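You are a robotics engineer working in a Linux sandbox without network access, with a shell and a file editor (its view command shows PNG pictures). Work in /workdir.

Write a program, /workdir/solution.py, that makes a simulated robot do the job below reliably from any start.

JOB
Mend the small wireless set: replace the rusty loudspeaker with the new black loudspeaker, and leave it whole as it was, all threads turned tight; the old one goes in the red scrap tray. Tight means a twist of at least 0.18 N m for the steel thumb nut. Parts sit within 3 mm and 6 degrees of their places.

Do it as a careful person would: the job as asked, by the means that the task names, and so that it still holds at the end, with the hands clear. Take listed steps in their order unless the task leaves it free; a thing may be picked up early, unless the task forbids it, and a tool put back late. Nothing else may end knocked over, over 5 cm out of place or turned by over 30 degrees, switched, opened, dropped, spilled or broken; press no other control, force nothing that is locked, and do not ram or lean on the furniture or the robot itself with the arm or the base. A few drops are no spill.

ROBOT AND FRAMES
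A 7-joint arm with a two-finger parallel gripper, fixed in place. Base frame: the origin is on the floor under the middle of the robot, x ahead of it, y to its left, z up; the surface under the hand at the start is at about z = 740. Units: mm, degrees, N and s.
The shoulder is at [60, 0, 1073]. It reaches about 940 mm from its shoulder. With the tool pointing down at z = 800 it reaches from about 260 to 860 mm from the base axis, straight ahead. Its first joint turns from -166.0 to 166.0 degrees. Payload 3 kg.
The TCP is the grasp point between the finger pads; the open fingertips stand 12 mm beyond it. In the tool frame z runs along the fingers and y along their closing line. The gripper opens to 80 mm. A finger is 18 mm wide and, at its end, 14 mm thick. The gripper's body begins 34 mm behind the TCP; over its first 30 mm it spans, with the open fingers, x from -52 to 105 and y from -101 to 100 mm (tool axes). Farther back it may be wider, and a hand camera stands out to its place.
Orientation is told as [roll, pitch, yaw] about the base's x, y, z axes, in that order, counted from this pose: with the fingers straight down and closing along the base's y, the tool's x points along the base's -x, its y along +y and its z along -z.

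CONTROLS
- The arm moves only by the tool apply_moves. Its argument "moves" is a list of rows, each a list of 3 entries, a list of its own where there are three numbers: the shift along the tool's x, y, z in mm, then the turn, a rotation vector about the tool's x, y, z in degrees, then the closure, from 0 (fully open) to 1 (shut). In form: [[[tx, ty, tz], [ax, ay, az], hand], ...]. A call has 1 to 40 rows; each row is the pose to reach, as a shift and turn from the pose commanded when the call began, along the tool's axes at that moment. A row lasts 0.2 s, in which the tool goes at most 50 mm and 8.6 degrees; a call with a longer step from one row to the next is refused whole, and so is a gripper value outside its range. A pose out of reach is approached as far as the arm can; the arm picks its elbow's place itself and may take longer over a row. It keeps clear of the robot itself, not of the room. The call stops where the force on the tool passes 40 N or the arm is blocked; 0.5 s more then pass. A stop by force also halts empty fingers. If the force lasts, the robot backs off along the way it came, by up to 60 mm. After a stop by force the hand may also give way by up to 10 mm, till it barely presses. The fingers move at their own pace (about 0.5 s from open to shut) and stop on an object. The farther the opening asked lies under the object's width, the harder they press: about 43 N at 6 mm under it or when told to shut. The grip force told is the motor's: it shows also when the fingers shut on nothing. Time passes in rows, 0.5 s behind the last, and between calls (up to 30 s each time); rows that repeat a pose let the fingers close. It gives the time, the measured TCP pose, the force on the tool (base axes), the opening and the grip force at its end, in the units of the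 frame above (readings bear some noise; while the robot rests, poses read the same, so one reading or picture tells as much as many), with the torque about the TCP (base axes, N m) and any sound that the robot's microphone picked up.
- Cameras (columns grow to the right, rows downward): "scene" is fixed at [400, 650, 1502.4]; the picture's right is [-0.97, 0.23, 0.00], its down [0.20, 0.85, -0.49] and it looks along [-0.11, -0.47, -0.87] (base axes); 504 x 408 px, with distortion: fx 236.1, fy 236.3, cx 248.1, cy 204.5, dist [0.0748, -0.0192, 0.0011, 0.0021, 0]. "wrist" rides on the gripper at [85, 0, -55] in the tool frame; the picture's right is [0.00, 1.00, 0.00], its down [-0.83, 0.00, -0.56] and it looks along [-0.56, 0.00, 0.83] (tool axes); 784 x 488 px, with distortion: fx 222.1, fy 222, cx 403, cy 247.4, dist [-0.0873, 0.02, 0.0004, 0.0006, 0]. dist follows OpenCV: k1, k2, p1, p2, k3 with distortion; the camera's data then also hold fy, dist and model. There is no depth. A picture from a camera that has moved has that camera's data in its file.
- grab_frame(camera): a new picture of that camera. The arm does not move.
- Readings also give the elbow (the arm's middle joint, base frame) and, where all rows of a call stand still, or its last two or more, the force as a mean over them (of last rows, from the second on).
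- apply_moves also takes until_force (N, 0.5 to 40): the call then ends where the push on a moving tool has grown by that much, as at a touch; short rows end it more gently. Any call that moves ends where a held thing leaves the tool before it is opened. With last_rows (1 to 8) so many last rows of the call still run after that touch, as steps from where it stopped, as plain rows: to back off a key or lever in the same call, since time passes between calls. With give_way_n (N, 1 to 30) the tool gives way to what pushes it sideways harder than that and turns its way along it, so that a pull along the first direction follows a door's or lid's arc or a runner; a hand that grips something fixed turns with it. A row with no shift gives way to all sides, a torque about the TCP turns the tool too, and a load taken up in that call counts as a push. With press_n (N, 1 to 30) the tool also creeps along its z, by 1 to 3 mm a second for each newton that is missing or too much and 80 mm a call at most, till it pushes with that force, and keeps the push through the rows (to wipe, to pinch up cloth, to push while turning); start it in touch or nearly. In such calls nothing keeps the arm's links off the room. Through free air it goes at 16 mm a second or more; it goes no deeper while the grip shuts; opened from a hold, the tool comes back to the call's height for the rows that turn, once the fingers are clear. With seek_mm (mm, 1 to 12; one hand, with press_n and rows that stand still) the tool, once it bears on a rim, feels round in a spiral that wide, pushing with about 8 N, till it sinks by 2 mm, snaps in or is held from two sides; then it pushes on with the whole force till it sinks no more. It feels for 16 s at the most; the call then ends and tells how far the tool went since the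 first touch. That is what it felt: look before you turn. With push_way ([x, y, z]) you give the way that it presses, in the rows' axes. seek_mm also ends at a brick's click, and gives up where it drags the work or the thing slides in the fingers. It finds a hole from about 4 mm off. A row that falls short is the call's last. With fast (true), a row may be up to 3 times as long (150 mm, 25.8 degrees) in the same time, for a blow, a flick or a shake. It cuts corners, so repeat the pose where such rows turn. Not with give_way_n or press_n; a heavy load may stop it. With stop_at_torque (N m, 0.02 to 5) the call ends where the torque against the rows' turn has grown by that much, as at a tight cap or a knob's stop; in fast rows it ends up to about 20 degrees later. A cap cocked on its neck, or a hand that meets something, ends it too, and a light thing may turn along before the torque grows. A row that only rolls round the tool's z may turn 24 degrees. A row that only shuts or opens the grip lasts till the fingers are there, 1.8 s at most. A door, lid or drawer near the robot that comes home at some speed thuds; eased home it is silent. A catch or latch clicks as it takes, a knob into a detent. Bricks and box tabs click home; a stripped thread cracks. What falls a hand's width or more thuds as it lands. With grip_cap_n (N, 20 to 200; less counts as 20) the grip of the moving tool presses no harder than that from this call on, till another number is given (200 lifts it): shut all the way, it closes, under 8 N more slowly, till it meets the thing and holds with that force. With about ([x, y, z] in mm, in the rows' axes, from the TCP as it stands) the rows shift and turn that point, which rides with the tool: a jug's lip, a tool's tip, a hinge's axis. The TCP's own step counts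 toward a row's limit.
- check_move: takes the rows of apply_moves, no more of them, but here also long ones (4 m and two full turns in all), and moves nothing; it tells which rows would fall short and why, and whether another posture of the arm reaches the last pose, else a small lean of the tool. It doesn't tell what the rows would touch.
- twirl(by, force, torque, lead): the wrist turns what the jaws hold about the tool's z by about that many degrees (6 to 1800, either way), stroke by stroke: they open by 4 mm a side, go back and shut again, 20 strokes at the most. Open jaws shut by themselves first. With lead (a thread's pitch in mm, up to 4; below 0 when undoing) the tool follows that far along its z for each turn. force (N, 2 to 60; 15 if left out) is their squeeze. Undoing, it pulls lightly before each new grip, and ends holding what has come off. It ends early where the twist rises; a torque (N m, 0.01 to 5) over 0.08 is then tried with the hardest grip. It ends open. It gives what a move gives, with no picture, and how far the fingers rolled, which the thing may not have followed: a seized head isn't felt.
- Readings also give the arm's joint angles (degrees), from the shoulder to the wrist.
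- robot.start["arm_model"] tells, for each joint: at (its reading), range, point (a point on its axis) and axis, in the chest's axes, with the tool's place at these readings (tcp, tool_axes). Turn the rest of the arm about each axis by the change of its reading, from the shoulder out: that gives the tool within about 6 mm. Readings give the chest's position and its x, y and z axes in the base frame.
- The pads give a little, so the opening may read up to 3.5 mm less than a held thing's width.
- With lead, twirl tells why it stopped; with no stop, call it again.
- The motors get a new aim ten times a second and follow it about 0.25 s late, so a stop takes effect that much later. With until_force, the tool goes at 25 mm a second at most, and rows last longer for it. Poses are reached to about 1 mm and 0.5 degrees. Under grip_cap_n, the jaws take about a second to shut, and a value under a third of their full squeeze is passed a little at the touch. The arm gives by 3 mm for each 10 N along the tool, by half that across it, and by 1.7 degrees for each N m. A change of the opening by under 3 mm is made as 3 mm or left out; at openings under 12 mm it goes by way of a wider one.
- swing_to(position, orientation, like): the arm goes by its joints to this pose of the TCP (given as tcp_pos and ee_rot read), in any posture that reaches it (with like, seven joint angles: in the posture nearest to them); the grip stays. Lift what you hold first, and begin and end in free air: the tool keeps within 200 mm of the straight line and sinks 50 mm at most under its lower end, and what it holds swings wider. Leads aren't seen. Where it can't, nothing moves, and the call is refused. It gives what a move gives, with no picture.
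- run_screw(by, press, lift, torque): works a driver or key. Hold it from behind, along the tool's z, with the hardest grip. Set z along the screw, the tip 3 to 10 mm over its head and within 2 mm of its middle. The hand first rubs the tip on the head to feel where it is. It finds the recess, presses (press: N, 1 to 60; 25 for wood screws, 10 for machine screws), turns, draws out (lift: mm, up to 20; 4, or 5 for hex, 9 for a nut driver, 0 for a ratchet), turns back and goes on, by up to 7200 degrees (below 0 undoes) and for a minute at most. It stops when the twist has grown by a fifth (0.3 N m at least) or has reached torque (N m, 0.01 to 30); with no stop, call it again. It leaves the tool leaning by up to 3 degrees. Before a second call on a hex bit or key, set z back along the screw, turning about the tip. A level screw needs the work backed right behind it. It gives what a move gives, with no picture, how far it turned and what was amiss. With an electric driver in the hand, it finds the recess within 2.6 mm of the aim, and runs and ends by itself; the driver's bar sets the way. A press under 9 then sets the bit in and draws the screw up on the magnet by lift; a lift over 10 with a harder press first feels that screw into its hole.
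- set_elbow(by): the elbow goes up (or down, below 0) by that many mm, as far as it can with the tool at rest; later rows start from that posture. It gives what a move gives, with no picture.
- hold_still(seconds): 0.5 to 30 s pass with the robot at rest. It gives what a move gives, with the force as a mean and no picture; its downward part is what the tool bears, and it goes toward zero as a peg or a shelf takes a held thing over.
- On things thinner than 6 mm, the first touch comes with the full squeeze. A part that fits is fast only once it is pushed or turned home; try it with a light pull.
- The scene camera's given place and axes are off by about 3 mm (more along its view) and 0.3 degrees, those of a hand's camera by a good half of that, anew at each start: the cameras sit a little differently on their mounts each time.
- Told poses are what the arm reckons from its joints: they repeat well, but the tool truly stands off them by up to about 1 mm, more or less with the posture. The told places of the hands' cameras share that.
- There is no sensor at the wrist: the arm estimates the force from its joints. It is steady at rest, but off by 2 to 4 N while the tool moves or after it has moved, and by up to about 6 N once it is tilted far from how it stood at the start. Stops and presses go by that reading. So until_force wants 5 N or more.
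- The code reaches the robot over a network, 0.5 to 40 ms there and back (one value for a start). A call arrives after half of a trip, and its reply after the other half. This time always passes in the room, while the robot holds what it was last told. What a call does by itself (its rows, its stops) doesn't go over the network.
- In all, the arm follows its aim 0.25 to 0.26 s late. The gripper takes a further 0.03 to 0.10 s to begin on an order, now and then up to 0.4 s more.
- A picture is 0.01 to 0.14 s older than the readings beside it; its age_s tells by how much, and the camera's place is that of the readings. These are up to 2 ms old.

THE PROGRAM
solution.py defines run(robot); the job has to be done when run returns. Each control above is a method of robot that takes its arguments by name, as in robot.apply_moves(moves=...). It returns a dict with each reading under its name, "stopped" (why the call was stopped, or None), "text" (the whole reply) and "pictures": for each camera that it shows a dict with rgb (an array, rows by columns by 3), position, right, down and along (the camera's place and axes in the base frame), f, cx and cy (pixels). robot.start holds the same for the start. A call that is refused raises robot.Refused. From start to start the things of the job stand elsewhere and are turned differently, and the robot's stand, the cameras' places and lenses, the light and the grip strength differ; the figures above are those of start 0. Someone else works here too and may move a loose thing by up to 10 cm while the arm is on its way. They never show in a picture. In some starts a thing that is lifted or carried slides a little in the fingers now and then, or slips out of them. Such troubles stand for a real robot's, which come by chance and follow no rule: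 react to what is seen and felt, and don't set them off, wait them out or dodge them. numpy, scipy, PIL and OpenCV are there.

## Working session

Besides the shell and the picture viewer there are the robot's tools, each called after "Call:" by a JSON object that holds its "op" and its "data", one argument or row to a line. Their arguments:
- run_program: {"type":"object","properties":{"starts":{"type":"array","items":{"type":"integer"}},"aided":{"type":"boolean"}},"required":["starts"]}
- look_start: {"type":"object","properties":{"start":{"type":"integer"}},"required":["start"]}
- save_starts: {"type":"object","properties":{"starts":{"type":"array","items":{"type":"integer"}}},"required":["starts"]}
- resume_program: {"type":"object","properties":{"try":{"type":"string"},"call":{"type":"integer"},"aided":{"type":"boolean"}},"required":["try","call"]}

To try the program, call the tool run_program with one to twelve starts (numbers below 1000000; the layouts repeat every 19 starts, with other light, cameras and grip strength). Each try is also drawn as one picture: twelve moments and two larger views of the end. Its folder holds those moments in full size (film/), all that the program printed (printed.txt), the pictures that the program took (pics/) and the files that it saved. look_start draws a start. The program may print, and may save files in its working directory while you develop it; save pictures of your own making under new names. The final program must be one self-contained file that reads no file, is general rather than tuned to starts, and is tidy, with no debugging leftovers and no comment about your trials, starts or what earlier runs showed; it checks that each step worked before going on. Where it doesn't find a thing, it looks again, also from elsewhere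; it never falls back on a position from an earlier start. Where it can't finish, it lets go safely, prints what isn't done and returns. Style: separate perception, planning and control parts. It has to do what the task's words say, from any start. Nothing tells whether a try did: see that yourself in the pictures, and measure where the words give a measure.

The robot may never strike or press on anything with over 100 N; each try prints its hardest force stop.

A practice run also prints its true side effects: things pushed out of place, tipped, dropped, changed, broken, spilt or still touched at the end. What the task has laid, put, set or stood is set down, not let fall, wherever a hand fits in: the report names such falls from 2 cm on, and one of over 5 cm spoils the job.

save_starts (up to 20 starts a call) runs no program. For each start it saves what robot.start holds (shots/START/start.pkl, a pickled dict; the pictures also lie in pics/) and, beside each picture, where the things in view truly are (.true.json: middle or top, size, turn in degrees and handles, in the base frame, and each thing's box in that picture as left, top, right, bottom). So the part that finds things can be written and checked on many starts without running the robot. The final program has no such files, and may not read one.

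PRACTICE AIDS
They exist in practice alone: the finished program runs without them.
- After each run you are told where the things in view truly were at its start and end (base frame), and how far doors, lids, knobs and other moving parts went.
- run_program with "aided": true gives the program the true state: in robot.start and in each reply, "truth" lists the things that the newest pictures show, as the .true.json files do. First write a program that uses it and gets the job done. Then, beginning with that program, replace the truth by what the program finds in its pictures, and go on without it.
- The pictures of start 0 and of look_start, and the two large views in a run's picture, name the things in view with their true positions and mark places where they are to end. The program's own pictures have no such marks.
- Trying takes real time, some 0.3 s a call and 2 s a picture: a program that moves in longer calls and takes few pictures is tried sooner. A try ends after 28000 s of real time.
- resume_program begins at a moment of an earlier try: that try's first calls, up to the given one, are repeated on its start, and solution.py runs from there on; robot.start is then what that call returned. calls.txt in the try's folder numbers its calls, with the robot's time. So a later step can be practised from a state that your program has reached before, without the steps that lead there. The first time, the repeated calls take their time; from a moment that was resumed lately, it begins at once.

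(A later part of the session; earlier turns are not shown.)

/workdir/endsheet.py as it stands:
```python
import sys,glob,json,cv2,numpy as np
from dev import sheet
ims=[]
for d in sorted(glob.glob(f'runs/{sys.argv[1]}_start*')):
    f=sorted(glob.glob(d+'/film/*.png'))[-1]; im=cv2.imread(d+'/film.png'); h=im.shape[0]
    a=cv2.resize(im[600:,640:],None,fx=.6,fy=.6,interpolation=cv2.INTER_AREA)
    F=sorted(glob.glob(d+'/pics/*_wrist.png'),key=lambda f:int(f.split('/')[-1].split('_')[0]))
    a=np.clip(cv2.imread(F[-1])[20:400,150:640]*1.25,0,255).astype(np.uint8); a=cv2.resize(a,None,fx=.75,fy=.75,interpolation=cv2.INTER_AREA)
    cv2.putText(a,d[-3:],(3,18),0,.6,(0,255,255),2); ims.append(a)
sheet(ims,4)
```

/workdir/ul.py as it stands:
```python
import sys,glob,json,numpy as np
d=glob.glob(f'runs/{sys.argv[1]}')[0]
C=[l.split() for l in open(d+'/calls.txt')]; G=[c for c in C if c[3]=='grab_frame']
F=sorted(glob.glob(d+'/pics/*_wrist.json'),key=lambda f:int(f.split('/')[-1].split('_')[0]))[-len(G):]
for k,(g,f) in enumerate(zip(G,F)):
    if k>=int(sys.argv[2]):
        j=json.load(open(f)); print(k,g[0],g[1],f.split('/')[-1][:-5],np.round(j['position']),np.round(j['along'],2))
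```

Call:
{"op": "run_program", "data": {
  "starts": [312,313,314,315,316,317,318,319,320,321,322,323]
}}

```text
start 312: the program ran to its end; ended at 912 s after 608 calls; force stops 0; side effects: none; picture: runs/048_start312/film.png
truly, at the start (base frame, mm): midget radio cabinet middle [547.0, 220.0, 798.0], turned -49.0 degrees; new black loudspeaker middle [338.0, 501.0, 764.0], turned 114.0 degrees; midget back cover middle [552.0, 225.0, 848.0], turned -49.0 degrees; steel thumb nut middle [505.0, 279.0, 848.0], turned -49.0 degrees; steel thumb nut middle [600.0, 171.0, 848.0], turned -49.0 degrees; red scrap tray top [470.0, 628.0, 744.0], turned 135.0 degrees
truly, at the end (base frame, mm): midget radio cabinet middle [544.0, 217.0, 798.0], turned -50.0 degrees; midget back cover middle [549.0, 222.0, 848.0], turned -50.0 degrees; steel thumb nut middle [502.0, 277.0, 848.0], turned 119.0 degrees; steel thumb nut middle [596.0, 167.0, 848.0], turned 64.0 degrees; rusty loudspeaker middle [473.0, 631.0, 768.0], turned -17.0 degrees; red scrap tray top [470.0, 628.0, 744.0], turned 135.0 degrees; radio leaflet middle [861.0, 515.0, 873.0], turned -42.0 degrees; silver valve screen middle [879.0, -9.0, 771.0], turned -45.0 degrees
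The set is mended.

start 313: the program ran to its end; ended at 900 s after 626 calls; force stops 0; side effects: none; picture: runs/048_start313/film.png
truly, at the start (base frame, mm): midget radio cabinet middle [725.0, 257.0, 798.0], turned -47.0 degrees; new black loudspeaker middle [308.0, 403.0, 764.0], turned -165.0 degrees; midget back cover middle [730.0, 262.0, 848.0], turned -47.0 degrees; steel thumb nut middle [682.0, 315.0, 848.0], turned -47.0 degrees; steel thumb nut middle [779.0, 210.0, 848.0], turned -47.0 degrees; red scrap tray top [505.0, 593.0, 744.0], turned 135.0 degrees
truly, at the end (base frame, mm): midget radio cabinet middle [713.0, 254.0, 798.0], turned -47.0 degrees; midget back cover middle [718.0, 260.0, 848.0], turned -47.0 degrees; steel thumb nut middle [669.0, 312.0, 848.0], turned 56.0 degrees; steel thumb nut middle [768.0, 207.0, 848.0], turned 24.0 degrees; rusty loudspeaker middle [506.0, 595.0, 768.0], turned -21.0 degrees; red scrap tray top [505.0, 593.0, 744.0], turned 135.0 degrees; radio leaflet middle [890.0, 446.0, 873.0], turned -53.0 degrees; silver valve screen middle [968.0, 9.0, 771.0], turned -45.0 degrees; silver valve screen middle [914.0, -45.0, 771.0], turned -45.0 degrees; red scrap tray middle [505.0, 593.0, 754.0], turned -45.0 degrees
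The set is mended.

start 314: the program ran to its end; ended at 893 s after 614 calls; force stops 0; side effects: none; picture: runs/048_start314/film.png
truly, at the start (base frame, mm): midget radio cabinet middle [624.0, 229.0, 798.0], turned -109.0 degrees; new black loudspeaker middle [338.0, 476.0, 764.0], turned -5.0 degrees; midget back cover middle [631.0, 227.0, 848.0], turned -109.0 degrees; steel thumb nut middle [654.0, 295.0, 848.0], turned -109.0 degrees; steel thumb nut middle [607.0, 159.0, 848.0], turned -109.0 degrees; red scrap tray top [470.0, 628.0, 744.0], turned 135.0 degrees
truly, at the end (base frame, mm): midget radio cabinet middle [628.0, 227.0, 798.0], turned -109.0 degrees; midget back cover middle [636.0, 225.0, 848.0], turned -109.0 degrees; steel thumb nut middle [659.0, 293.0, 848.0], turned -9.0 degrees; steel thumb nut middle [611.0, 157.0, 848.0], turned -135.0 degrees; rusty loudspeaker middle [472.0, 630.0, 768.0], turned -77.0 degrees; red scrap tray top [470.0, 628.0, 744.0], turned 135.0 degrees; radio leaflet middle [829.0, 454.0, 873.0], turned -42.0 degrees; silver valve screen middle [879.0, -9.0, 771.0], turned -45.0 degrees; silver valve screen middle [933.0, 45.0, 771.0], turned -45.0 degrees
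The set is mended.

start 315: the program ran to its end; ended at 1008 s after 668 calls; force stops 0; side effects: none; picture: runs/048_start315/film.png
truly, at the start (base frame, mm): midget radio cabinet middle [711.0, 159.0, 798.0], turned -3.0 degrees; new black loudspeaker middle [521.0, 340.0, 764.0], turned 77.0 degrees; midget back cover middle [712.0, 166.0, 848.0], turned -3.0 degrees; steel thumb nut middle [640.0, 170.0, 848.0], turned -3.0 degrees; steel thumb nut middle [784.0, 162.0, 848.0], turned -3.0 degrees; red scrap tray top [611.0, 557.0, 744.0], turned 135.0 degrees; folded blue t-shirt middle [379.0, 744.0, 769.0], turned -44.0 degrees
truly, at the end (base frame, mm): midget radio cabinet middle [710.0, 164.0, 798.0], turned -3.0 degrees; midget back cover middle [711.0, 172.0, 848.0], turned -3.0 degrees; steel thumb nut middle [639.0, 175.0, 848.0], turned -84.0 degrees; steel thumb nut middle [783.0, 168.0, 848.0], turned 117.0 degrees; rusty loudspeaker middle [610.0, 560.0, 768.0], turned 121.0 degrees; red scrap tray top [611.0, 557.0, 744.0], turned 135.0 degrees; radio leaflet middle [980.0, 438.0, 873.0], turned -51.0 degrees; silver valve screen middle [1020.0, -80.0, 771.0], turned -45.0 degrees; red scrap tray middle [611.0, 557.0, 754.0], turned -45.0 degrees
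The set is mended.

start 316: the program ran to its end; ended at 958 s after 629 calls; force stops 0; side effects: none; picture: runs/048_start316/film.png
truly, at the start (base frame, mm): midget radio cabinet middle [540.0, 187.0, 798.0], turned -45.0 degrees; new black loudspeaker middle [700.0, 360.0, 764.0], turned -17.0 degrees; midget back cover middle [545.0, 192.0, 848.0], turned -45.0 degrees; steel thumb nut middle [494.0, 243.0, 848.0], turned -45.0 degrees; steel thumb nut middle [596.0, 142.0, 848.0], turned -45.0 degrees; red scrap tray top [576.0, 593.0, 744.0], turned 135.0 degrees
truly, at the end (base frame, mm): midget radio cabinet middle [532.0, 186.0, 798.0], turned -44.0 degrees; midget back cover middle [537.0, 190.0, 848.0], turned -44.0 degrees; steel thumb nut middle [486.0, 241.0, 848.0], turned 157.0 degrees; steel thumb nut middle [589.0, 140.0, 848.0], turned 21.0 degrees; rusty loudspeaker middle [573.0, 593.0, 768.0], turned 123.0 degrees; red scrap tray top [576.0, 593.0, 744.0], turned 135.0 degrees; red scrap tray middle [576.0, 593.0, 754.0], turned -45.0 degrees
The set is mended.

start 317: the program ran to its end; ended at 999 s after 669 calls; force stops 0; side effects: none; picture: runs/048_start317/film.png
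truly, at the start (base frame, mm): midget radio cabinet middle [656.0, 393.0, 798.0], turned 10.0 degrees; new black loudspeaker middle [422.0, 544.0, 764.0], turned 78.0 degrees; midget back cover middle [655.0, 400.0, 848.0], turned 10.0 degrees; steel thumb nut middle [584.0, 388.0, 848.0], turned 10.0 degrees; steel thumb nut middle [726.0, 412.0, 848.0], turned 10.0 degrees; red scrap tray top [505.0, 734.0, 744.0], turned 135.0 degrees
truly, at the end (base frame, mm): midget radio cabinet middle [660.0, 388.0, 798.0], turned 10.0 degrees; midget back cover middle [658.0, 395.0, 848.0], turned 10.0 degrees; steel thumb nut middle [588.0, 382.0, 848.0], turned 117.0 degrees; steel thumb nut middle [730.0, 409.0, 848.0], turned -139.0 degrees; rusty loudspeaker middle [502.0, 730.0, 768.0], turned 4.0 degrees; red scrap tray top [505.0, 734.0, 744.0], turned 135.0 degrees; radio leaflet middle [888.0, 634.0, 873.0], turned -42.0 degrees; red scrap tray middle [505.0, 734.0, 754.0], turned -45.0 degrees; silver valve screen middle [914.0, 97.0, 771.0], turned -45.0 degrees; silver valve screen middle [968.0, 151.0, 771.0], turned -45.0 degrees
The set is mended.

start 318: the program ran to its end; ended at 929 s after 626 calls; force stops 0; side effects: none; picture: runs/048_start318/film.png
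truly, at the start (base frame, mm): midget radio cabinet middle [654.0, -214.0, 798.0], turned -81.0 degrees; new black loudspeaker middle [707.0, 63.0, 764.0], turned -76.0 degrees; midget back cover middle [661.0, -213.0, 848.0], turned -81.0 degrees; steel thumb nut middle [649.0, -142.0, 848.0], turned -81.0 degrees; steel thumb nut middle [672.0, -284.0, 848.0], turned -81.0 degrees; red scrap tray top [926.0, 112.0, 744.0], turned 90.0 degrees
truly, at the end (base frame, mm): midget radio cabinet middle [654.0, -209.0, 798.0], turned -82.0 degrees; midget back cover middle [662.0, -207.0, 848.0], turned -82.0 degrees; steel thumb nut middle [651.0, -136.0, 848.0], turned 39.0 degrees; steel thumb nut middle [672.0, -279.0, 848.0], turned -46.0 degrees; rusty loudspeaker middle [921.0, 111.0, 768.0], turned 130.0 degrees; red scrap tray top [926.0, 112.0, 744.0], turned 90.0 degrees; radio leaflet middle [1047.0, -221.0, 873.0], turned -90.0 degrees
The set is mended.

start 319: the program ran to its end; ended at 920 s after 623 calls; force stops 0; side effects: none; picture: runs/048_start319/film.png
truly, at the start (base frame, mm): midget radio cabinet middle [506.0, 361.0, 798.0], turned -42.0 degrees; new black loudspeaker middle [293.0, 507.0, 764.0], turned 162.0 degrees; midget back cover middle [511.0, 366.0, 848.0], turned -42.0 degrees; steel thumb nut middle [458.0, 414.0, 848.0], turned -42.0 degrees; steel thumb nut middle [565.0, 318.0, 848.0], turned -42.0 degrees; red scrap tray top [434.0, 663.0, 744.0], turned 135.0 degrees; red scrap tray middle [434.0, 663.0, 754.0], turned -45.0 degrees
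truly, at the end (base frame, mm): midget radio cabinet middle [504.0, 354.0, 798.0], turned -41.0 degrees; midget back cover middle [508.0, 359.0, 848.0], turned -41.0 degrees; steel thumb nut middle [455.0, 407.0, 848.0], turned 77.0 degrees; steel thumb nut middle [563.0, 313.0, 848.0], turned 21.0 degrees; rusty loudspeaker middle [432.0, 664.0, 768.0], turned -16.0 degrees; red scrap tray top [434.0, 663.0, 744.0], turned 135.0 degrees; red scrap tray middle [434.0, 663.0, 754.0], turned -45.0 degrees; radio leaflet middle [840.0, 519.0, 873.0], turned -49.0 degrees
The set is mended.

start 320: the program ran to its end; ended at 951 s after 658 calls; force stops 0; side effects: none; picture: runs/048_start320/film.png
truly, at the start (base frame, mm): midget radio cabinet middle [609.0, 333.0, 798.0], turned -75.0 degrees; new black loudspeaker middle [361.0, 544.0, 764.0], turned -76.0 degrees; midget back cover middle [616.0, 335.0, 848.0], turned -75.0 degrees; steel thumb nut middle [597.0, 405.0, 848.0], turned -75.0 degrees; steel thumb nut middle [634.0, 265.0, 848.0], turned -75.0 degrees; red scrap tray top [540.0, 699.0, 744.0], turned 135.0 degrees
truly, at the end (base frame, mm): midget radio cabinet middle [605.0, 335.0, 798.0], turned -74.0 degrees; midget back cover middle [613.0, 338.0, 848.0], turned -74.0 degrees; steel thumb nut middle [593.0, 406.0, 848.0], turned 24.0 degrees; steel thumb nut middle [631.0, 267.0, 848.0], turned 23.0 degrees; rusty loudspeaker middle [534.0, 695.0, 768.0], turned 113.0 degrees; red scrap tray top [540.0, 699.0, 744.0], turned 135.0 degrees; radio leaflet middle [832.0, 532.0, 873.0], turned -40.0 degrees; red scrap tray middle [540.0, 699.0, 754.0], turned -45.0 degrees
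The set is mended.

start 321: the program ran to its end; ended at 893 s after 616 calls; force stops 0; side effects: none; picture: runs/048_start321/film.png
truly, at the start (base frame, mm): midget radio cabinet middle [575.0, 318.0, 798.0], turned 2.0 degrees; new black loudspeaker middle [331.0, 460.0, 764.0], turned -62.0 degrees; midget back cover middle [575.0, 325.0, 848.0], turned 2.0 degrees; steel thumb nut middle [503.0, 323.0, 848.0], turned 2.0 degrees; steel thumb nut middle [647.0, 327.0, 848.0], turned 2.0 degrees; red scrap tray top [450.0, 602.0, 744.0], turned -146.0 degrees
truly, at the end (base frame, mm): midget radio cabinet middle [574.0, 319.0, 798.0], turned 1.0 degrees; midget back cover middle [575.0, 327.0, 848.0], turned 2.0 degrees; steel thumb nut middle [502.0, 324.0, 848.0], turned 147.0 degrees; steel thumb nut middle [646.0, 328.0, 848.0], turned 106.0 degrees; rusty loudspeaker middle [453.0, 605.0, 768.0], turned 28.0 degrees; red scrap tray top [450.0, 602.0, 744.0], turned -146.0 degrees; red scrap tray middle [450.0, 602.0, 754.0], turned 34.0 degrees; radio leaflet middle [812.0, 589.0, 873.0], turned -50.0 degrees
The set is mended.

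start 322: the program ran to its end; ended at 937 s after 621 calls; force stops 0; side effects: none; picture: runs/048_start322/film.png
truly, at the start (base frame, mm): midget radio cabinet middle [706.0, 237.0, 798.0], turned -13.0 degrees; new black loudspeaker middle [383.0, 463.0, 764.0], turned -152.0 degrees; midget back cover middle [707.0, 244.0, 848.0], turned -13.0 degrees; steel thumb nut middle [637.0, 260.0, 848.0], turned -13.0 degrees; steel thumb nut middle [777.0, 227.0, 848.0], turned -13.0 degrees; red scrap tray top [505.0, 663.0, 744.0], turned 135.0 degrees
truly, at the end (base frame, mm): midget radio cabinet middle [709.0, 231.0, 798.0], turned -13.0 degrees; midget back cover middle [711.0, 238.0, 848.0], turned -13.0 degrees; steel thumb nut middle [641.0, 254.0, 848.0], turned 71.0 degrees; steel thumb nut middle [781.0, 222.0, 848.0], turned 134.0 degrees; rusty loudspeaker middle [499.0, 656.0, 768.0], turned 130.0 degrees; red scrap tray top [505.0, 663.0, 744.0], turned 135.0 degrees; radio leaflet middle [849.0, 478.0, 873.0], turned -45.0 degrees; silver valve screen middle [914.0, 26.0, 771.0], turned -45.0 degrees; silver valve screen middle [968.0, 80.0, 771.0], turned -45.0 degrees; grey valve middle [998.0, -8.0, 783.0], turned -35.0 degrees; glass valve middle [1044.0, 37.0, 792.0], turned -60.0 degrees; cream tuning drum middle [953.0, -54.0, 758.0], turned -45.0 degrees
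The set is mended.

start 323: the program ran to its end; ended at 986 s after 637 calls; force stops 0; side effects: none; picture: runs/048_start323/film.png
truly, at the start (base frame, mm): midget radio cabinet middle [706.0, 221.0, 798.0], turned -103.0 degrees; new black loudspeaker middle [451.0, 429.0, 764.0], turned -24.0 degrees; midget back cover middle [713.0, 219.0, 848.0], turned -103.0 degrees; steel thumb nut middle [729.0, 289.0, 848.0], turned -103.0 degrees; steel thumb nut middle [698.0, 149.0, 848.0], turned -103.0 degrees; red scrap tray top [576.0, 593.0, 744.0], turned 135.0 degrees
truly, at the end (base frame, mm): midget radio cabinet middle [705.0, 223.0, 798.0], turned -102.0 degrees; midget back cover middle [712.0, 222.0, 848.0], turned -102.0 degrees; steel thumb nut middle [728.0, 292.0, 848.0], turned -22.0 degrees; steel thumb nut middle [697.0, 151.0, 848.0], turned -17.0 degrees; rusty loudspeaker middle [575.0, 596.0, 768.0], turned 65.0 degrees; red scrap tray top [576.0, 593.0, 744.0], turned 135.0 degrees; radio leaflet middle [941.0, 381.0, 873.0], turned -43.0 degrees; silver valve screen middle [985.0, -45.0, 771.0], turned -45.0 degrees; silver valve screen middle [1039.0, 9.0, 771.0], turned -45.0 degrees; red scrap tray middle [576.0, 593.0, 754.0], turned -45.0 degrees
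The set is mended.
```

```bash
cd /workdir && python3 endsheet.py 048 && cp v/a.png v/end048.png && python3 ul.py 048_start312 60
```

```text
60 258 410.0 297_wrist [468. 207. 980.] [ 0.5   0.1  -0.86]
61 260 414.3 299_wrist [412. 576. 939.] [ 0.36  0.33 -0.87]
62 265 424.3 305_wrist [413. 575. 936.] [ 0.35  0.33 -0.88]
63 266 426.1 306_wrist [413. 575. 936.] [ 0.35  0.33 -0.88]
64 270 431.5 310_wrist [294. 428. 958.] [ 0.27  0.45 -0.85]
65 274 437.8 314_wrist [419. 490. 957.] [-0.53  0.06 -0.85]
66 276 439.8 316_wrist [420. 490. 877.] [-0.53  0.06 -0.85]
67 281 446.0 322_wrist [420. 492. 872.] [-0.53  0.05 -0.85]
68 283 452.6 324_wrist [ 469.  206. 1024.] [ 0.52  0.1  -0.85]
69 286 459.7 327_wrist [468. 207. 874.] [ 0.51  0.1  -0.85]
70 293 471.4 335_wrist [468. 205. 974.] [ 0.52  0.11 -0.85]
71 298 476.4 340_wrist [442. 385. 982.] [ 0.06  0.16 -0.98]
72 300 478.4 342_wrist [442. 384. 902.] [ 0.06  0.17 -0.98]
73 305 484.2 347_wrist [442. 385. 898.] [ 0.06  0.17 -0.98]
74 307 491.2 349_wrist [ 461.  247. 1049.] [ 0.15  0.11 -0.98]
75 309 493.1 352_wrist [ 461.  248. 1000.] [ 0.15  0.11 -0.98]
76 321 508.6 364_wrist [ 461.  248. 1001.] [ 0.15  0.11 -0.98]
77 325 513.8 368_wrist [810.  75. 983.] [-0.08  0.16 -0.98]
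78 327 515.7 370_wrist [809.  75. 902.] [-0.08  0.16 -0.98]
79 332 521.5 376_wrist [809.  75. 898.] [-0.08  0.16 -0.98]
80 334 528.1 378_wrist [ 626.  131. 1049.] [-0.13  0.14 -0.98]
81 336 530.0 380_wrist [ 627.  130. 1001.] [-0.13  0.14 -0.98]
82 348 545.8 392_wrist [ 627.  129. 1000.] [-0.13  0.14 -0.98]
83 353 551.6 398_wrist [173. 444. 928.] [-0.37  0.42 -0.83]
84 355 553.7 400_wrist [174. 444. 847.] [-0.37  0.43 -0.83]
85 360 559.6 405_wrist [175. 444. 842.] [-0.38  0.42 -0.82]
86 362 564.5 407_wrist [603. 157. 993.] [-0.37  0.43 -0.82]
87 364 566.8 409_wrist [603. 156. 944.] [-0.37  0.43 -0.82]
88 372 577.9 418_wrist [603. 157. 971.] [-0.37  0.43 -0.82]
89 377 583.2 423_wrist [714. -85. 925.] [-0.37  0.42 -0.83]
90 379 585.2 425_wrist [715. -85. 845.] [-0.37  0.42 -0.83]
91 384 590.9 430_wrist [714. -85. 839.] [-0.36  0.43 -0.83]
92 386 595.4 432_wrist [482. 167. 990.] [ 0.44  0.36 -0.82]
93 388 597.6 434_wrist [482. 167. 941.] [ 0.44  0.36 -0.82]
94 400 610.4 447_wrist [483. 168. 990.] [ 0.43  0.36 -0.83]
95 404 615.3 451_wrist [509. 428. 920.] [ 0.32  0.46 -0.83]
96 406 617.1 453_wrist [509. 428. 840.] [ 0.32  0.46 -0.83]
97 411 623.4 458_wrist [508. 429. 836.] [ 0.32  0.46 -0.83]
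98 413 627.2 460_wrist [440. 217. 985.] [ 0.4   0.4  -0.83]
99 415 629.0 462_wrist [441. 218. 937.] [ 0.4   0.4  -0.83]
100 422 636.9 469_wrist [440. 216. 995.] [ 0.41  0.4  -0.82]
101 425 639.3 472_wrist [ 482.  194. 1015.] [ 0.13  0.55 -0.83]
102 427 641.0 475_wrist [482. 194. 955.] [ 0.13  0.55 -0.83]
103 434 654.0 482_wrist [568. 328. 923.] [-0.45 -0.35 -0.82]
104 440 663.5 488_wrist [568. 328. 923.] [-0.45 -0.35 -0.83]
105 446 675.4 495_wrist [568. 329. 923.] [-0.44 -0.34 -0.83]
106 452 685.1 501_wrist [568. 329. 922.] [-0.44 -0.35 -0.83]
107 458 694.6 507_wrist [568. 329. 921.] [-0.44 -0.35 -0.83]
108 464 705.3 513_wrist [568. 329. 920.] [-0.44 -0.35 -0.83]
109 470 714.8 520_wrist [568. 330. 919.] [-0.44 -0.35 -0.83]
110 476 724.7 526_wrist [568. 329. 918.] [-0.45 -0.35 -0.82]
111 482 735.5 532_wrist [569. 329. 918.] [-0.45 -0.35 -0.82]
112 488 747.0 538_wrist [567. 329. 917.] [-0.44 -0.35 -0.83]
113 494 752.5 545_wrist [550. 346. 918.] [-0.33 -0.46 -0.83]
114 506 764.8 557_wrist [585. 290. 957.] [-0.56 -0.09 -0.83]
115 510 769.8 561_wrist [357. 406. 920.] [-0.51 -0.25 -0.83]
116 512 771.5 563_wrist [356. 406. 839.] [-0.51 -0.25 -0.83]
117 517 777.0 568_wrist [356. 405. 835.] [-0.51 -0.24 -0.83]
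118 519 781.4 570_wrist [676. 145. 987.] [-0.54  0.15 -0.83]
119 521 783.4 572_wrist [676. 145. 938.] [-0.54  0.15 -0.83]
120 528 791.6 580_wrist [ 676.  145. 1000.] [-0.55  0.14 -0.83]
121 530 794.9 582_wrist [ 555.   91. 1015.] [ 0.26  0.5  -0.83]
122 532 796.6 584_wrist [556.  91. 955.] [ 0.26  0.5  -0.83]
123 539 808.7 591_wrist [673. 197. 924.] [-0.52 -0.21 -0.83]
124 545 818.6 597_wrist [674. 198. 924.] [-0.52 -0.21 -0.83]
125 551 828.7 603_wrist [673. 198. 923.] [-0.52 -0.21 -0.83]
126 557 838.2 610_wrist [674. 199. 923.] [-0.52 -0.22 -0.83]
127 563 847.9 616_wrist [674. 197. 922.] [-0.52 -0.2  -0.83]
128 569 857.3 622_wrist [675. 198. 920.] [-0.52 -0.21 -0.83]
129 575 867.1 628_wrist [675. 197. 920.] [-0.52 -0.21 -0.83]
130 581 878.5 635_wrist [674. 199. 919.] [-0.52 -0.21 -0.83]
131 587 886.5 641_wrist [666. 212. 920.] [-0.47 -0.3  -0.83]
132 599 899.3 653_wrist [678. 146. 959.] [-0.55  0.14 -0.83]
133 603 905.2 657_wrist [ 418.  548. 1026.] [ 0.18  0.27 -0.94]
134 605 908.4 659_wrist [ 420.  554. 1026.] [ 0.18  0.28 -0.94]
135 608 912.2 662_wrist [ 487.  193. 1016.] [ 0.3   0.14 -0.94]
```

View /workdir/v/end048.png

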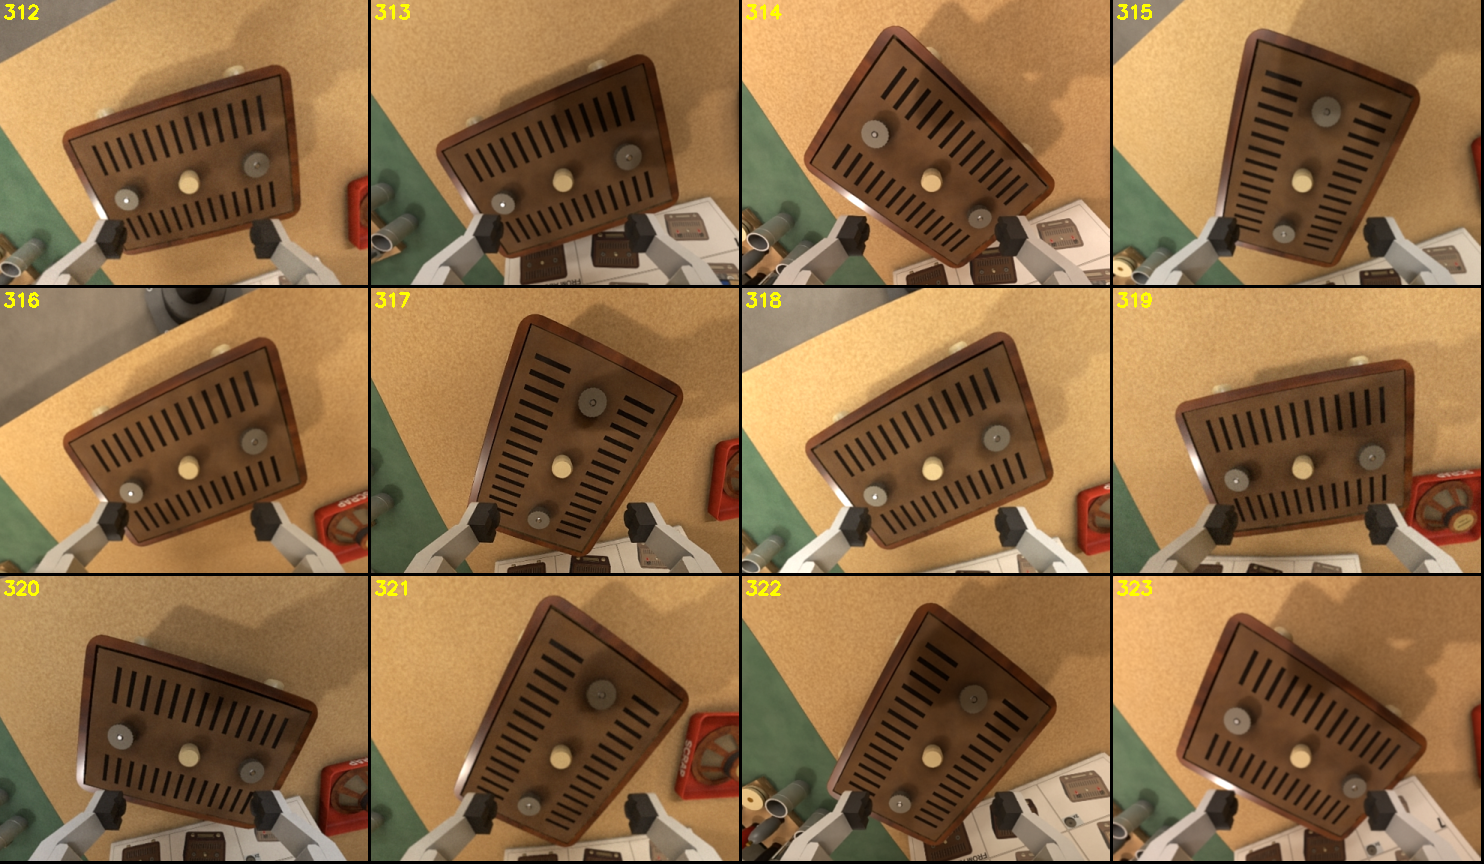

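```bash
cd /workdir && cat src/f_job.py
```

```text
# =============================================================================
# The job
# =============================================================================

class Lookout:
    """Takes the hand camera to where it can see things."""

    SURVEY_HEIGHT = TABLE + 320

    def __init__(self, robot, arm, scene):
        self.robot, self.arm, self.scene = robot, arm, scene
        self.kinematics = arm.kinematics
        self.camera = WristCamera(robot.start)
        self.tracker = Tracker(scene)

    def look(self):
        return self.camera.view(self.robot.grab_frame(camera="wrist")["pictures"]["wrist"], self.arm.width)

    def look_from(self, position, twist=0.0, pitch=0.0):
        yaw = self.kinematics.polar(position)[1] - twist
        self.arm.travel(self.kinematics.drawn_in(tool_frame(position, yaw, pitch)))
        return self.look()

    def survey(self):
        """Find the set, calibrate the camera on it, then find the tray and the new loudspeaker and map the bench."""
        scene = self.scene
        bearings = [-20, 15, 50]
        if self.kinematics.polar(self.arm.pose[:3, 3])[1] > 15:
            bearings.reverse()
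        self.arm.open(80)
        views = [self.look_from(self.kinematics.place(540, bearing, self.SURVEY_HEIGHT)) for bearing in bearings]
        cover = self._scan(views, COVER, TABLE + SEATS["cover"], 0.55)
        scene.cabinet = scene.add("cabinet", CABINET, raised(cover, -SEATS["cover"]))
        scene.cover = scene.add_seated("back cover", COVER)
        nuts = [scene.add_seated("thumb nut", NUT, side * STUD_U) for side in (-1, 1)]
        self._calibrate()
        for view in views:
            view.camera = view.tool @ self.camera.mount
        self.tracker.learn_colours(views)
        speaker = scene.add("new loudspeaker", NEW_SPEAKER, self._scan(views, NEW_SPEAKER, TABLE, Tracker.SURE))
        scene.tray = scene.add("scrap tray", TRAY, self._scan(views, TRAY, TABLE, Tracker.LIKELY))
        scene.bench = BenchMap(views, self.tracker.palette, scene.things())
        return nuts, speaker

    def _scan(self, views, shape, height, enough):
        """Search the whole bench for a shape, adding views until it is found."""
        further = [(660, 35), (660, 0), (540, -55), (420, 0), (420, 50), (540, 85)]
        sightings = []
        while True:
            for view in views[len(sightings):]:
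                ahead = self.kinematics.place(620, self.kinematics.polar(view.tool[:3, 3])[1], height)
                finder = Finder([view], shape, self.tracker.palette, self.scene.things())
                sightings.append(finder.search(frame(ahead), 380, shape.symmetry / 2)[0])
            if best_of(sightings).rating >= enough:
                return best_of(sightings).pose
            if not further:
                raise Trouble(f"the {shape.name} was not found")
            views.append(self.look_from(self.kinematics.place(*further.pop(0), self.SURVEY_HEIGHT)))

    def _calibrate(self):
        """Look at the cover's slots from all round to learn where the camera sits on the hand."""
        scene = self.scene
        for _ in range(3):
            views = [self.look_from(carry(scene.cabinet.pose, (along, 0, height)), twist, pitch)
                     for along, height, twist, pitch in ((50, 190, 90, 0), (0, 200, 0, -15), (-50, 190, 0, 0),
                                                         (-50, 190, -90, 0), (50, 190, -180, 0), (0, 230, 0, 25))]
            pose = Finder(views[-1:], COVER).search(scene.cover.pose, 140, 30)[0].pose
            pose = self.camera.calibrate(views, COVER, pose).pose
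            sighting = self.camera.calibrate(views, COVER, Finder(views, COVER).in_step(pose).pose)
            scene.place_cabinet(sighting.pose)
            if sighting.rating > 0.78:
                return
            self.camera.mount = self.camera.told_mount
        raise Trouble("the camera could not be calibrated")

    def look_into_cabinet(self):
        """A view from above in which the cabinet shows."""
        self.arm.open(80)
        for height, twist in ((200, 0), (260, -90), (320, 0), (320, 90)):
            before = self.scene.cabinet.pose
            view = self.look_from(carry(before, UP * height), twist, 15)
            if self.tracker.spot_cabinet(view) and gap(before, self.scene.cabinet.pose) < 30:
                return view
        raise Trouble("the cabinet was not found")

    def sees_on_seat(self, part):
        """Whether the part shows on its seat from one of several near viewpoints."""
        for height, twist in ((90, 45), (130, -45), (180, 120)):
            view = self.look_from(carry(self.scene.seat_of(part), UP * height), twist, 15)
            self.tracker.spot_cabinet(view)
            if self.tracker.on_seat(part, view):
                return True
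        return False

    def locate(self, part):
        """Find a part from where the hand is, or else from other viewpoints."""
        if not self.tracker.spot(part, self.look()):
            self.search(part)

    def search(self, part):
        """Look for a part from over where it was last, then from farther round."""
        self.arm.open(80)
        last = part.pose
        centre = last[:3, 3] * (1, 1, 0)
        radius, bearing = self.kinematics.polar(centre)
        viewpoints = [(centre, 210, 0), (centre, 210, -150), (centre, 290, -70), (centre, 290, 70)]
        viewpoints += [(self.kinematics.place(np.clip(radius + outward, 400, 820), bearing + aside, 0), 260, 0)
                       for aside in (0, -20, 20, -40, 40) for outward in (-130, 130)]
        for position, height, twist in viewpoints:
            view = self.look_from(position + UP * (TABLE + height), twist, 15)
            if part.astray:
                self.tracker.spot_cabinet(view)
            if not part.seated:
                part.pose = shifted(part.pose, (position - part.pose[:3, 3]) * (1, 1, 0))
            if self.tracker.spot(part, view, radius=0.8 * height):
                return
        part.pose = last
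        raise Trouble(f"the {part.name} was not found")


class Handler:
    """Picks parts up, puts them down and works them on and off the studs."""

    NUT_TORQUE = 0.28       # N m; well over the 0.18 asked for, since the arm feels torque only roughly
    STROKE = 290.0
    PROBES = [radius * direction(angle) for radius, count in ((0, 1), (1.1, 6), (2.0, 10), (2.9, 12))
              for angle in sorted(wrap(np.arange(count) * 360 / count), key=abs)]

    def __init__(self, arm, scene, lookout, planner):
        self.arm, self.scene, self.lookout, self.planner = arm, scene, lookout, planner
        self.tracker = lookout.tracker
        self.stud_offset = np.zeros(3)      # from where the studs are seen to where they are felt

    # ---- taking -------------------------------------------------------------

    def _reach_for(self, part, grasp):
        """Bring the open fingers round a part; gives up if that is not where it was thought to be."""
        arm, tool, grip = self.arm, grasp.tool, grasp.grip
        in_cabinet = self.scene.over_cabinet(part.pose)
        low = max(TABLE + STUD_TOP + 26 - tool[2, 3], 30) if in_cabinet else 30
        high = TABLE + 220 - tool[2, 3] if in_cabinet else 110
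        planned = part.pose
        away = planned[:3, 2] if part.astray and part.propped else UP
        arm.open(grip.opening)
        for hover in (self.planner.kinematics.drawn_in(raised(tool, high)), shifted(tool, away * low)):
            arm.travel(hover)
            viewpoint = arm.aim
            self.lookout.locate(part)
            change = inverse(planned) @ part.pose
            turn = tilt_of(change) if part.small else np.linalg.norm(twist_of(change)[3:])
            if arm.aim is not viewpoint or np.linalg.norm(change[:3, 3]) > 8 or turn > 6:
                return False
        if part.shape.symmetry or part.kind == "speaker":
            tool = part.pose @ inverse(planned) @ tool
        else:
            tool = shifted(tool, carry(part.pose, UP * grip.height) - carry(planned, UP * grip.height))
        if gap(arm.aim, tool) > 1.5:
            arm.move(shifted(tool, away * low))
        touched = arm.feel(shifted(tool, away * 10), 9, step=5)
        if not touched:
            arm.aim = arm.pose
            touched = arm.feel(tool, 9, step=3) and arm.pose[2, 3] > tool[2, 3] + 2
        if touched:
            arm.move(shifted(arm.aim, away * (tool[2, 3] + low - arm.aim[2, 3])))
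        return not touched

    def grip(self, part, choose):
        """Shut the fingers on a part; `choose` plans the grasp."""
        arm = self.arm
        for _ in range(8):
            grasp = choose(part, arm.aim)
            if grasp is None:
                raise Trouble(f"the hand cannot get at the {part.name}")
            part.grip = grasp.grip
            if self._reach_for(part, grasp):
                if arm.shut(part.grip.width):
                    return
                arm.open(part.grip.opening)
                arm.move(raised(arm.aim, 90))
                part.astray, part.views = not part.seated, []
        raise Trouble(f"the {part.name} could not be gripped")

    def take(self, part, choose):
        """Grip a part, free it from the cabinet if it is in there, and lift it."""
        arm = self.arm
        self.grip(part, choose)
        seated, pose = part.seated, part.pose
        if seated and part.kind == "nut":
            pose = self._unscrew(part)
        gripped = arm.aim
        part.in_hand = inverse(arm.pose) @ pose
        part.in_hand = shifted(part.in_hand, (0, -carry(part.in_hand, UP * 0.8 * part.grip.height)[1], 0))
        part.seated = part.astray = False
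        if seated and part.kind == "clamp":
            self._level_hand(part)
        rise = TABLE + STUD_TOP + 12 - lowest(part.shape, arm.pose @ part.in_hand)
        if not self.scene.over_cabinet(pose):
            arm.move(raised(arm.aim, 25))
        elif arm.feel(raised(arm.aim, max(rise, 10)), 14, step=5):
            arm.move(gripped)
            self.let_go()
            raise Trouble(f"the {part.name} does not come free")
        self.tracker.measure_held(self.lookout.look())

    def _level_hand(self, clamp):
        """Raise a clamp on its stud while the hand, which had to tip into the cabinet, comes level."""
        arm = self.arm
        level, pivot = clamp_grip(clamp.pose, tool_angles(arm.aim)[0])
        swing = twist_of(inverse(frame(pivot)) @ level @ inverse(arm.aim) @ frame(pivot))
        clamp.in_hand = inverse(level) @ raised(clamp.pose, -4)
        arm.follow([raised(moved(arm.aim, swing * share, frame(pivot)), (CLAMP_BITE + 11) * share)
                    for share in (1 / 3, 2 / 3, 1)])

    # ---- putting down -------------------------------------------------------

    def lose(self, part):
        """Note that the part is no longer in the fingers."""
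        pose = self.arm.pose @ part.in_hand
        part.pose = frame((*pose[:2, 3], TABLE), yaw_of(pose))
        part.in_hand, part.astray, part.views = None, True, []

    def let_go(self):
        """Open the fingers and draw the hand up."""
        arm, part = self.arm, self.scene.held
        self.lose(part)
        arm.open(part.grip.opening)
        over_studs = TABLE + STUD_TOP + 60 - arm.aim[2, 3] if self.scene.over_cabinet(part.pose) else 0
        arm.move(raised(arm.aim, max(over_studs, 80)))

    def lower_and_let_go(self):
        """Leave the held part on whatever is under it."""
        self.arm.feel(raised(self.arm.aim, TABLE - self.arm.aim[2, 3]), 7, step=4)
        self.let_go()

    def _carry(self, tool):
        self.arm.travel(tool, max(overhang(self.scene.held, pose) for pose in (self.arm.aim, tool)))

    def _lower(self, placing):
        """Lower the held part until it touches; tells whether that was at the right height."""
        arm, part = self.arm, self.scene.held
        tool = placing.tool(part)
        if not arm.feel(raised(tool, 7), 8, step=5):
            arm.feel(raised(tool, -5), 5, step=1.0)
        landed = arm.pose[2, 3] < tool[2, 3] + 5
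        if not landed:
            arm.move(raised(tool, 60))
        return landed

    def park(self):
        """Set the held part down on bare bench, as nearly upright as the grip allows."""
        part, avoid = self.scene.held, []
        for _ in range(6):
            placing = self.planner.parking_place(part, self.arm.aim, avoid)
            if placing is None:
                break
            self._carry(raised(placing.tool(part), 45))
            if not self.tracker.measure_held(self.lookout.look()):
                continue
            if self._lower(placing):
                self.let_go()
                part.astray = not placing.upright
                return self.lookout.locate(part)
            avoid.append((part.shape, placing.spot))
        raise Trouble(f"no place was found for the {part.name}")

    def lay_in_tray(self):
        """Under a leaning hand the loudspeaker lands on its edge, then levels itself between the loosened fingers."""
        arm, part, tray = self.arm, self.scene.held, self.scene.tray
        for _ in range(4):
            before = tray.pose
            placing = self.planner.place_in_tray(part, arm.aim)
            if placing is None:
                raise Trouble("the hand cannot reach into the tray")
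            self._carry(raised(placing.tool(part), 85))
            view = self.lookout.look()
            steady = self.tracker.measure_held(view)
            self.tracker.spot(tray, view)
            if steady and gap(before, tray.pose) < 5 and self._lower(placing):
                if not placing.upright:
                    arm.feel(placing.spot @ placing.attitude @ inverse(part.in_hand), 15, grip_cap_n=20)
                self.let_go()
                part.pose = raised(part.pose, TRAY_FLOOR)
                return
        raise Trouble("the old loudspeaker did not get into the tray")

    # ---- fitting ------------------------------------------------------------

    def insert(self):
        """Bring the held part onto its seat and let it go."""
        arm, scene, part = self.arm, self.scene, self.scene.held
        top = STUD_TOP - SEATS[part.kind]
        for _ in range(4):
            way, before = self.planner.way_to_seat(part, arm.aim), scene.cabinet.pose
            if way is None:
                raise Trouble(f"the hand cannot bring the {part.name} to its seat")
            turn, short = way

            def over_seat(height):
                return raised(turned(scene.seat_of(part), turn), height) @ inverse(part.in_hand)

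            self._carry(over_seat(top + 60))
            view = self.lookout.look()
            steady = self.tracker.measure_held(view)
            self.tracker.spot_cabinet(view)
            if steady and gap(before, scene.cabinet.pose) < 8:
                break
        self._carry(over_seat(top + 12))
        if part.kind == "speaker":
            self._nestle(over_seat)
        elif part.kind == "nut":
            arm.feel(raised(self._thread(over_seat, top), THREAD - 3), 6, step=1.5)
        else:
            tool = self._thread(over_seat, top)
            if not arm.feel(raised(tool, short + 6), 14, step=5):
                arm.feel(raised(tool, short or -4), 7, step=1.5)
        self.let_go()

    def _nestle(self, over_seat):
        """Lower the held loudspeaker and rub it round under a light push, so that it sinks into its rim."""
        arm = self.arm
        if not arm.feel(over_seat(16), 9, step=5):
            self.tracker.measure_held(self.lookout.look())
            arm.settle(over_seat(7))
            arm.feel(over_seat(-4), 6, step=1.5)
        height = arm.pose[2, 3] - over_seat(0)[2, 3]
        if height > 6:
            raise Trouble("something is in the way of the loudspeaker")
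        pressed = over_seat(min(height - 1.5, 0))
        arm.follow([shifted(pressed, 2.8 * direction(angle)) for angle in range(0, 361, 24)] + [pressed] * 2)

    def _thread(self, over_seat, entry):
        """Feel the held part over the ends of the studs, in widening rings; returns the tool's pose at the seat."""
        arm = self.arm
        inward = frame(yaw=arm.kinematics.polar(arm.aim[:3, 3])[1] + 180)
        for number, probe in enumerate(carry(inward, self.PROBES)):
            if number % 3 == 0:
                view = self.lookout.look()
                if not self.tracker.measure_held(view):
                    break
                self.tracker.follow_cabinet(view)
            tool = shifted(over_seat(0), self.stud_offset + probe)
            arm.settle(raised(tool, entry + 3))
            arm.feel(raised(tool, entry - 6), 6, step=1.5)
            if arm.pose[2, 3] < tool[2, 3] + entry - 2.8:
                self.stud_offset = np.clip(self.stud_offset + 0.6 * probe, -1.2, 1.2)
                return tool
            arm.move(raised(arm.aim, 10))
        raise Trouble(f"the {self.scene.held.name} does not go onto its seat")

    # ---- nuts ---------------------------------------------------------------

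    def _rise(self, nut):
        return nut.pose[2, 3] - self.scene.seat_of(nut)[2, 3]

    def _stroke(self, nut, way, **options):
        """Turn the gripped nut as far as the wrist goes, following its thread; returns the turns made and whether it stopped."""
        angle = float(np.clip(way * self.STROKE, *self.arm.roll_room()))
        rise = self._rise(nut)
        turn, stopped = self.arm.roll(angle, rise - np.clip(rise - angle / 360, 0, THREAD), **options)
        nut.pose = raised(nut.pose, np.clip(rise - turn / 360, 0, THREAD) - rise)
        return abs(turn) / 360, stopped

    def _wind_back(self, nut, way):
        """Open the fingers, roll them back for the next stroke and centre them on the nut anew."""
        arm = self.arm
        arm.open(38)
        arm.roll(float(np.clip(-way * self.STROKE, *arm.roll_room())))
        self.tracker.spot(nut, self.lookout.look())
        target = tool_frame(carry(nut.pose, UP * nut.grip.height), tool_angles(arm.aim)[0])
        if gap(target, arm.aim) > 8:
            raise Trouble("the cabinet has moved under the hand")
        arm.move(target)

    def _unscrew(self, nut):
        """Turn the gripped nut until a light pull lifts it; returns its pose then."""
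        turns = self._loosen(nut)
        nut.grip = GRIPS["nut"]
        while turns < 2 * THREAD:
            self._grip_anew(nut)
            turns += self._stroke(nut, -1)[0]
            if turns > THREAD and self._comes_up():
                return frame(carry(self.arm.pose, UP * nut.grip.height))
        raise Trouble("a thumb nut does not come off")

    def _loosen(self, nut):
        """Twist the gripped nut until it turns lightly; returns the turns made.

        A nut that binds harder than the pads can twist still gives way slowly under a lasting twist.
        """
        turns = self._stroke(nut, -1)[0]
        for _ in range(15):
            self._grip_anew(nut)
            turned, binds = self._stroke(nut, -1, stop_at_torque=self.NUT_TORQUE)
            if not binds:
                return turns + turned
            turns = 0.0
            self._stroke(nut, -1, step=1)
        raise Trouble("a thumb nut does not come loose")

    def _grip_anew(self, nut):
        self._wind_back(nut, -1)
        if not self.arm.shut(nut.grip.width):
            raise Trouble("a thumb nut is not between the fingers")

    def _comes_up(self):
        """Pull lightly, and twice: the first pull may end merely because a side load eases."""
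        return not all(self.arm.feel(raised(self.arm.aim, 12), 6, step=1.5) for _ in range(2))

    def screw_down(self, nut):
        """Turn a nut that rests on its stud down and tight."""
        arm, grip = self.arm, TWIST
        self.grip(nut, self.planner.grasp_on_seat)
        for _ in range(20):
            _, stopped = self._stroke(nut, 1, stop_at_torque=self.NUT_TORQUE, grip_cap_n=22)
            self._wind_back(nut, 1)
            if stopped and self._tighten():
                arm.open(grip.opening)
                arm.move(raised(arm.aim, 40))
                if self.tracker.on_seat(nut, self.lookout.look()) and self._rise(nut) < THREAD / 2:
                    return
                break
            if not arm.shut(grip.width, 22):
                break
        raise Trouble("a thumb nut is not tight")

    def _tighten(self):
        """Twist the nut with the hardest grip, then feel twice that it holds the torque."""
        arm = self.arm
        if not arm.shut(TWIST.width):
            return False
        arm.roll(30, step=6)
        for _ in range(2):
            arm.open(32)
            if not (arm.shut(TWIST.width) and arm.roll(48, step=6, stop_at_torque=self.NUT_TORQUE)[1]):
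                return False
        return True


class Job:
    """The steps of the repair.  Each can be begun again from wherever a mishap has left its part."""

    ATTEMPTS = 6

    def __init__(self, robot):
        kinematics = Kinematics(robot.start)
        self.scene = Scene()
        self.arm = Arm(robot, kinematics)
        self.lookout = Lookout(robot, self.arm, self.scene)
        self.tracker = self.lookout.tracker
        self.planner = Planner(self.scene, kinematics)
        self.handler = Handler(self.arm, self.scene, self.lookout, self.planner)
        self.nuts = self.shelf = self.clamps = self.old = self.new = None

    def stages(self):
        return [("find the set, the new loudspeaker and the tray", self.survey),
                ("take off the thumb nuts and the back cover", self.open_back),
                ("take out the shelf and the clamps", self.clear_inside),
                ("lay the old loudspeaker in the scrap tray", lambda: self.persist(self.scrap, self.old)),
                ("fit the new loudspeaker", lambda: self.persist(self.fit, self.new)),
                ("put back the clamps, the shelf and the back cover", self.refill),
                ("turn the thumb nuts tight", self.close_back),
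                ("check the result", self.inspect)]

    def survey(self):
        self.nuts, self.new = self.lookout.survey()

    def open_back(self):
        for part in (*self.nuts, self.scene.cover):
            self.persist(self.put_aside, part)

    def clear_inside(self):
        """The new loudspeaker and the shelf are to sit turned as the old one and the shelf sit now."""
        scene = self.scene
        view = self.lookout.look_into_cabinet()
        self.shelf = scene.add_seated("shelf", SHELF)
        finder = self.tracker.finder([view], self.shelf)
        turn = max((0, 180), key=lambda turn: finder.askew(turned(self.shelf.pose, turn)).rating)
        self.shelf.seat, self.shelf.pose = turned(self.shelf.seat, turn), turned(self.shelf.pose, turn)
        self.persist(self.put_aside, self.shelf)
        self.clamps = [scene.add_seated("clamp", CLAMP, side * STUD_U) for side in (-1, 1)]
        self.old = scene.add_seated("old loudspeaker", OLD_SPEAKER)
        self.tracker.spot(self.old, self.lookout.look_into_cabinet())
        self.old.seat = self.new.seat = turned(self.old.seat, yaw_of(self.old.pose) - yaw_of(scene.cabinet.pose))
        for clamp in self.clamps:
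            self.persist(self.put_aside, clamp)

    def refill(self):
        for part in (*self.clamps, self.shelf, self.scene.cover):
            self.persist(self.fit, part)

    def close_back(self):
        for nut in self.nuts:
            self.persist(self.fasten, nut)

    def inspect(self):
        self.lookout.search(self.old)
        self.persist(self.scrap, self.old)
        view = self.lookout.look_into_cabinet()
        for part in (self.scene.cover, *self.nuts):
            if not (self.tracker.on_seat(part, view) or self.lookout.sees_on_seat(part)):
                raise Trouble(f"the {part.name} does not show on its seat")

    # ---- steps for one part -------------------------------------------------

    def persist(self, step, part):
        """Do a step, sorting things out and beginning again when it goes wrong."""
        for attempt in range(self.ATTEMPTS):
            try:
                if attempt:
                    self.regroup(part)
                return step(part)
            except Trouble as trouble:
                if isinstance(trouble, Dropped) and self.scene.held:
                    self.handler.lose(part)
                if attempt == self.ATTEMPTS - 1:
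                    raise

    def regroup(self, part):
        """Get the hand empty and clear, and see where the part is."""
        self.withdraw()
        if self.scene.held:
            self.handler.park()
        else:
            part.seated, part.astray = False, True
            self.lookout.search(part)

    def withdraw(self):
        """Draw the hand straight up, with what it holds."""
        arm, part = self.arm, self.scene.held
        arm.aim = arm.pose
        if part is None:
            arm.open(max(arm.width + 8, 20) if arm.width < 72 else 80)
        rise = Arm.CLEAR + (30 if part is None else overhang(part, arm.aim)) - arm.aim[2, 3]
        if rise > 0:
            arm.feel(raised(arm.aim, rise), 20, step=5)

    def put_aside(self, part):
        if part.propped or self.scene.over_cabinet(part.pose):
            self.handler.take(part, self.planner.any_grasp)
            self.handler.park()

    def scrap(self, part):
        scene = self.scene
        self.lookout.search(scene.tray)
        if not scene.in_tray(part):
            self.handler.take(part, self.planner.any_grasp)
            self.handler.lay_in_tray()
            self.lookout.locate(part)
            self.lookout.locate(scene.tray)
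            if not scene.in_tray(part):
                raise Trouble(f"the {part.name} does not lie in the tray")

    def fit(self, part):
        if part.seated:
            return
        for _ in range(5):
            if self.planner.grasp_for_fitting(part, self.arm.aim) is not None:
                break
            self.handler.take(part, self.planner.any_grasp)
            self.handler.park()
        self.handler.take(part, self.planner.grasp_for_fitting)
        self.handler.insert()
        self.lookout.locate(part)
        if not part.seated:
            raise Trouble(f"the {part.name} does not sit right")

    def fasten(self, nut):
        self.fit(nut)
        self.handler.screw_down(nut)

    def give_up(self):
        """Leave nothing in the fingers and the hand clear."""
        for action in (self.withdraw, self.handler.park, self.handler.lower_and_let_go, self.withdraw):
            try:
                if self.scene.held or action == self.withdraw:
                    action()
            except Trouble:
                if self.scene.held and not self.arm.holding:
                    self.handler.lose(self.scene.held)


def run(robot):
    job = Job(robot)
    stages = job.stages()
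    for number, (_, stage) in enumerate(stages):
        try:
            stage()
        except (Trouble, robot.Refused) as trouble:
            job.give_up()
            print(f"Stopped: {trouble}.  Not done: " + "; ".join(name for name, _ in stages[number:]) + ".")
            return
    print("The set is mended.")
```

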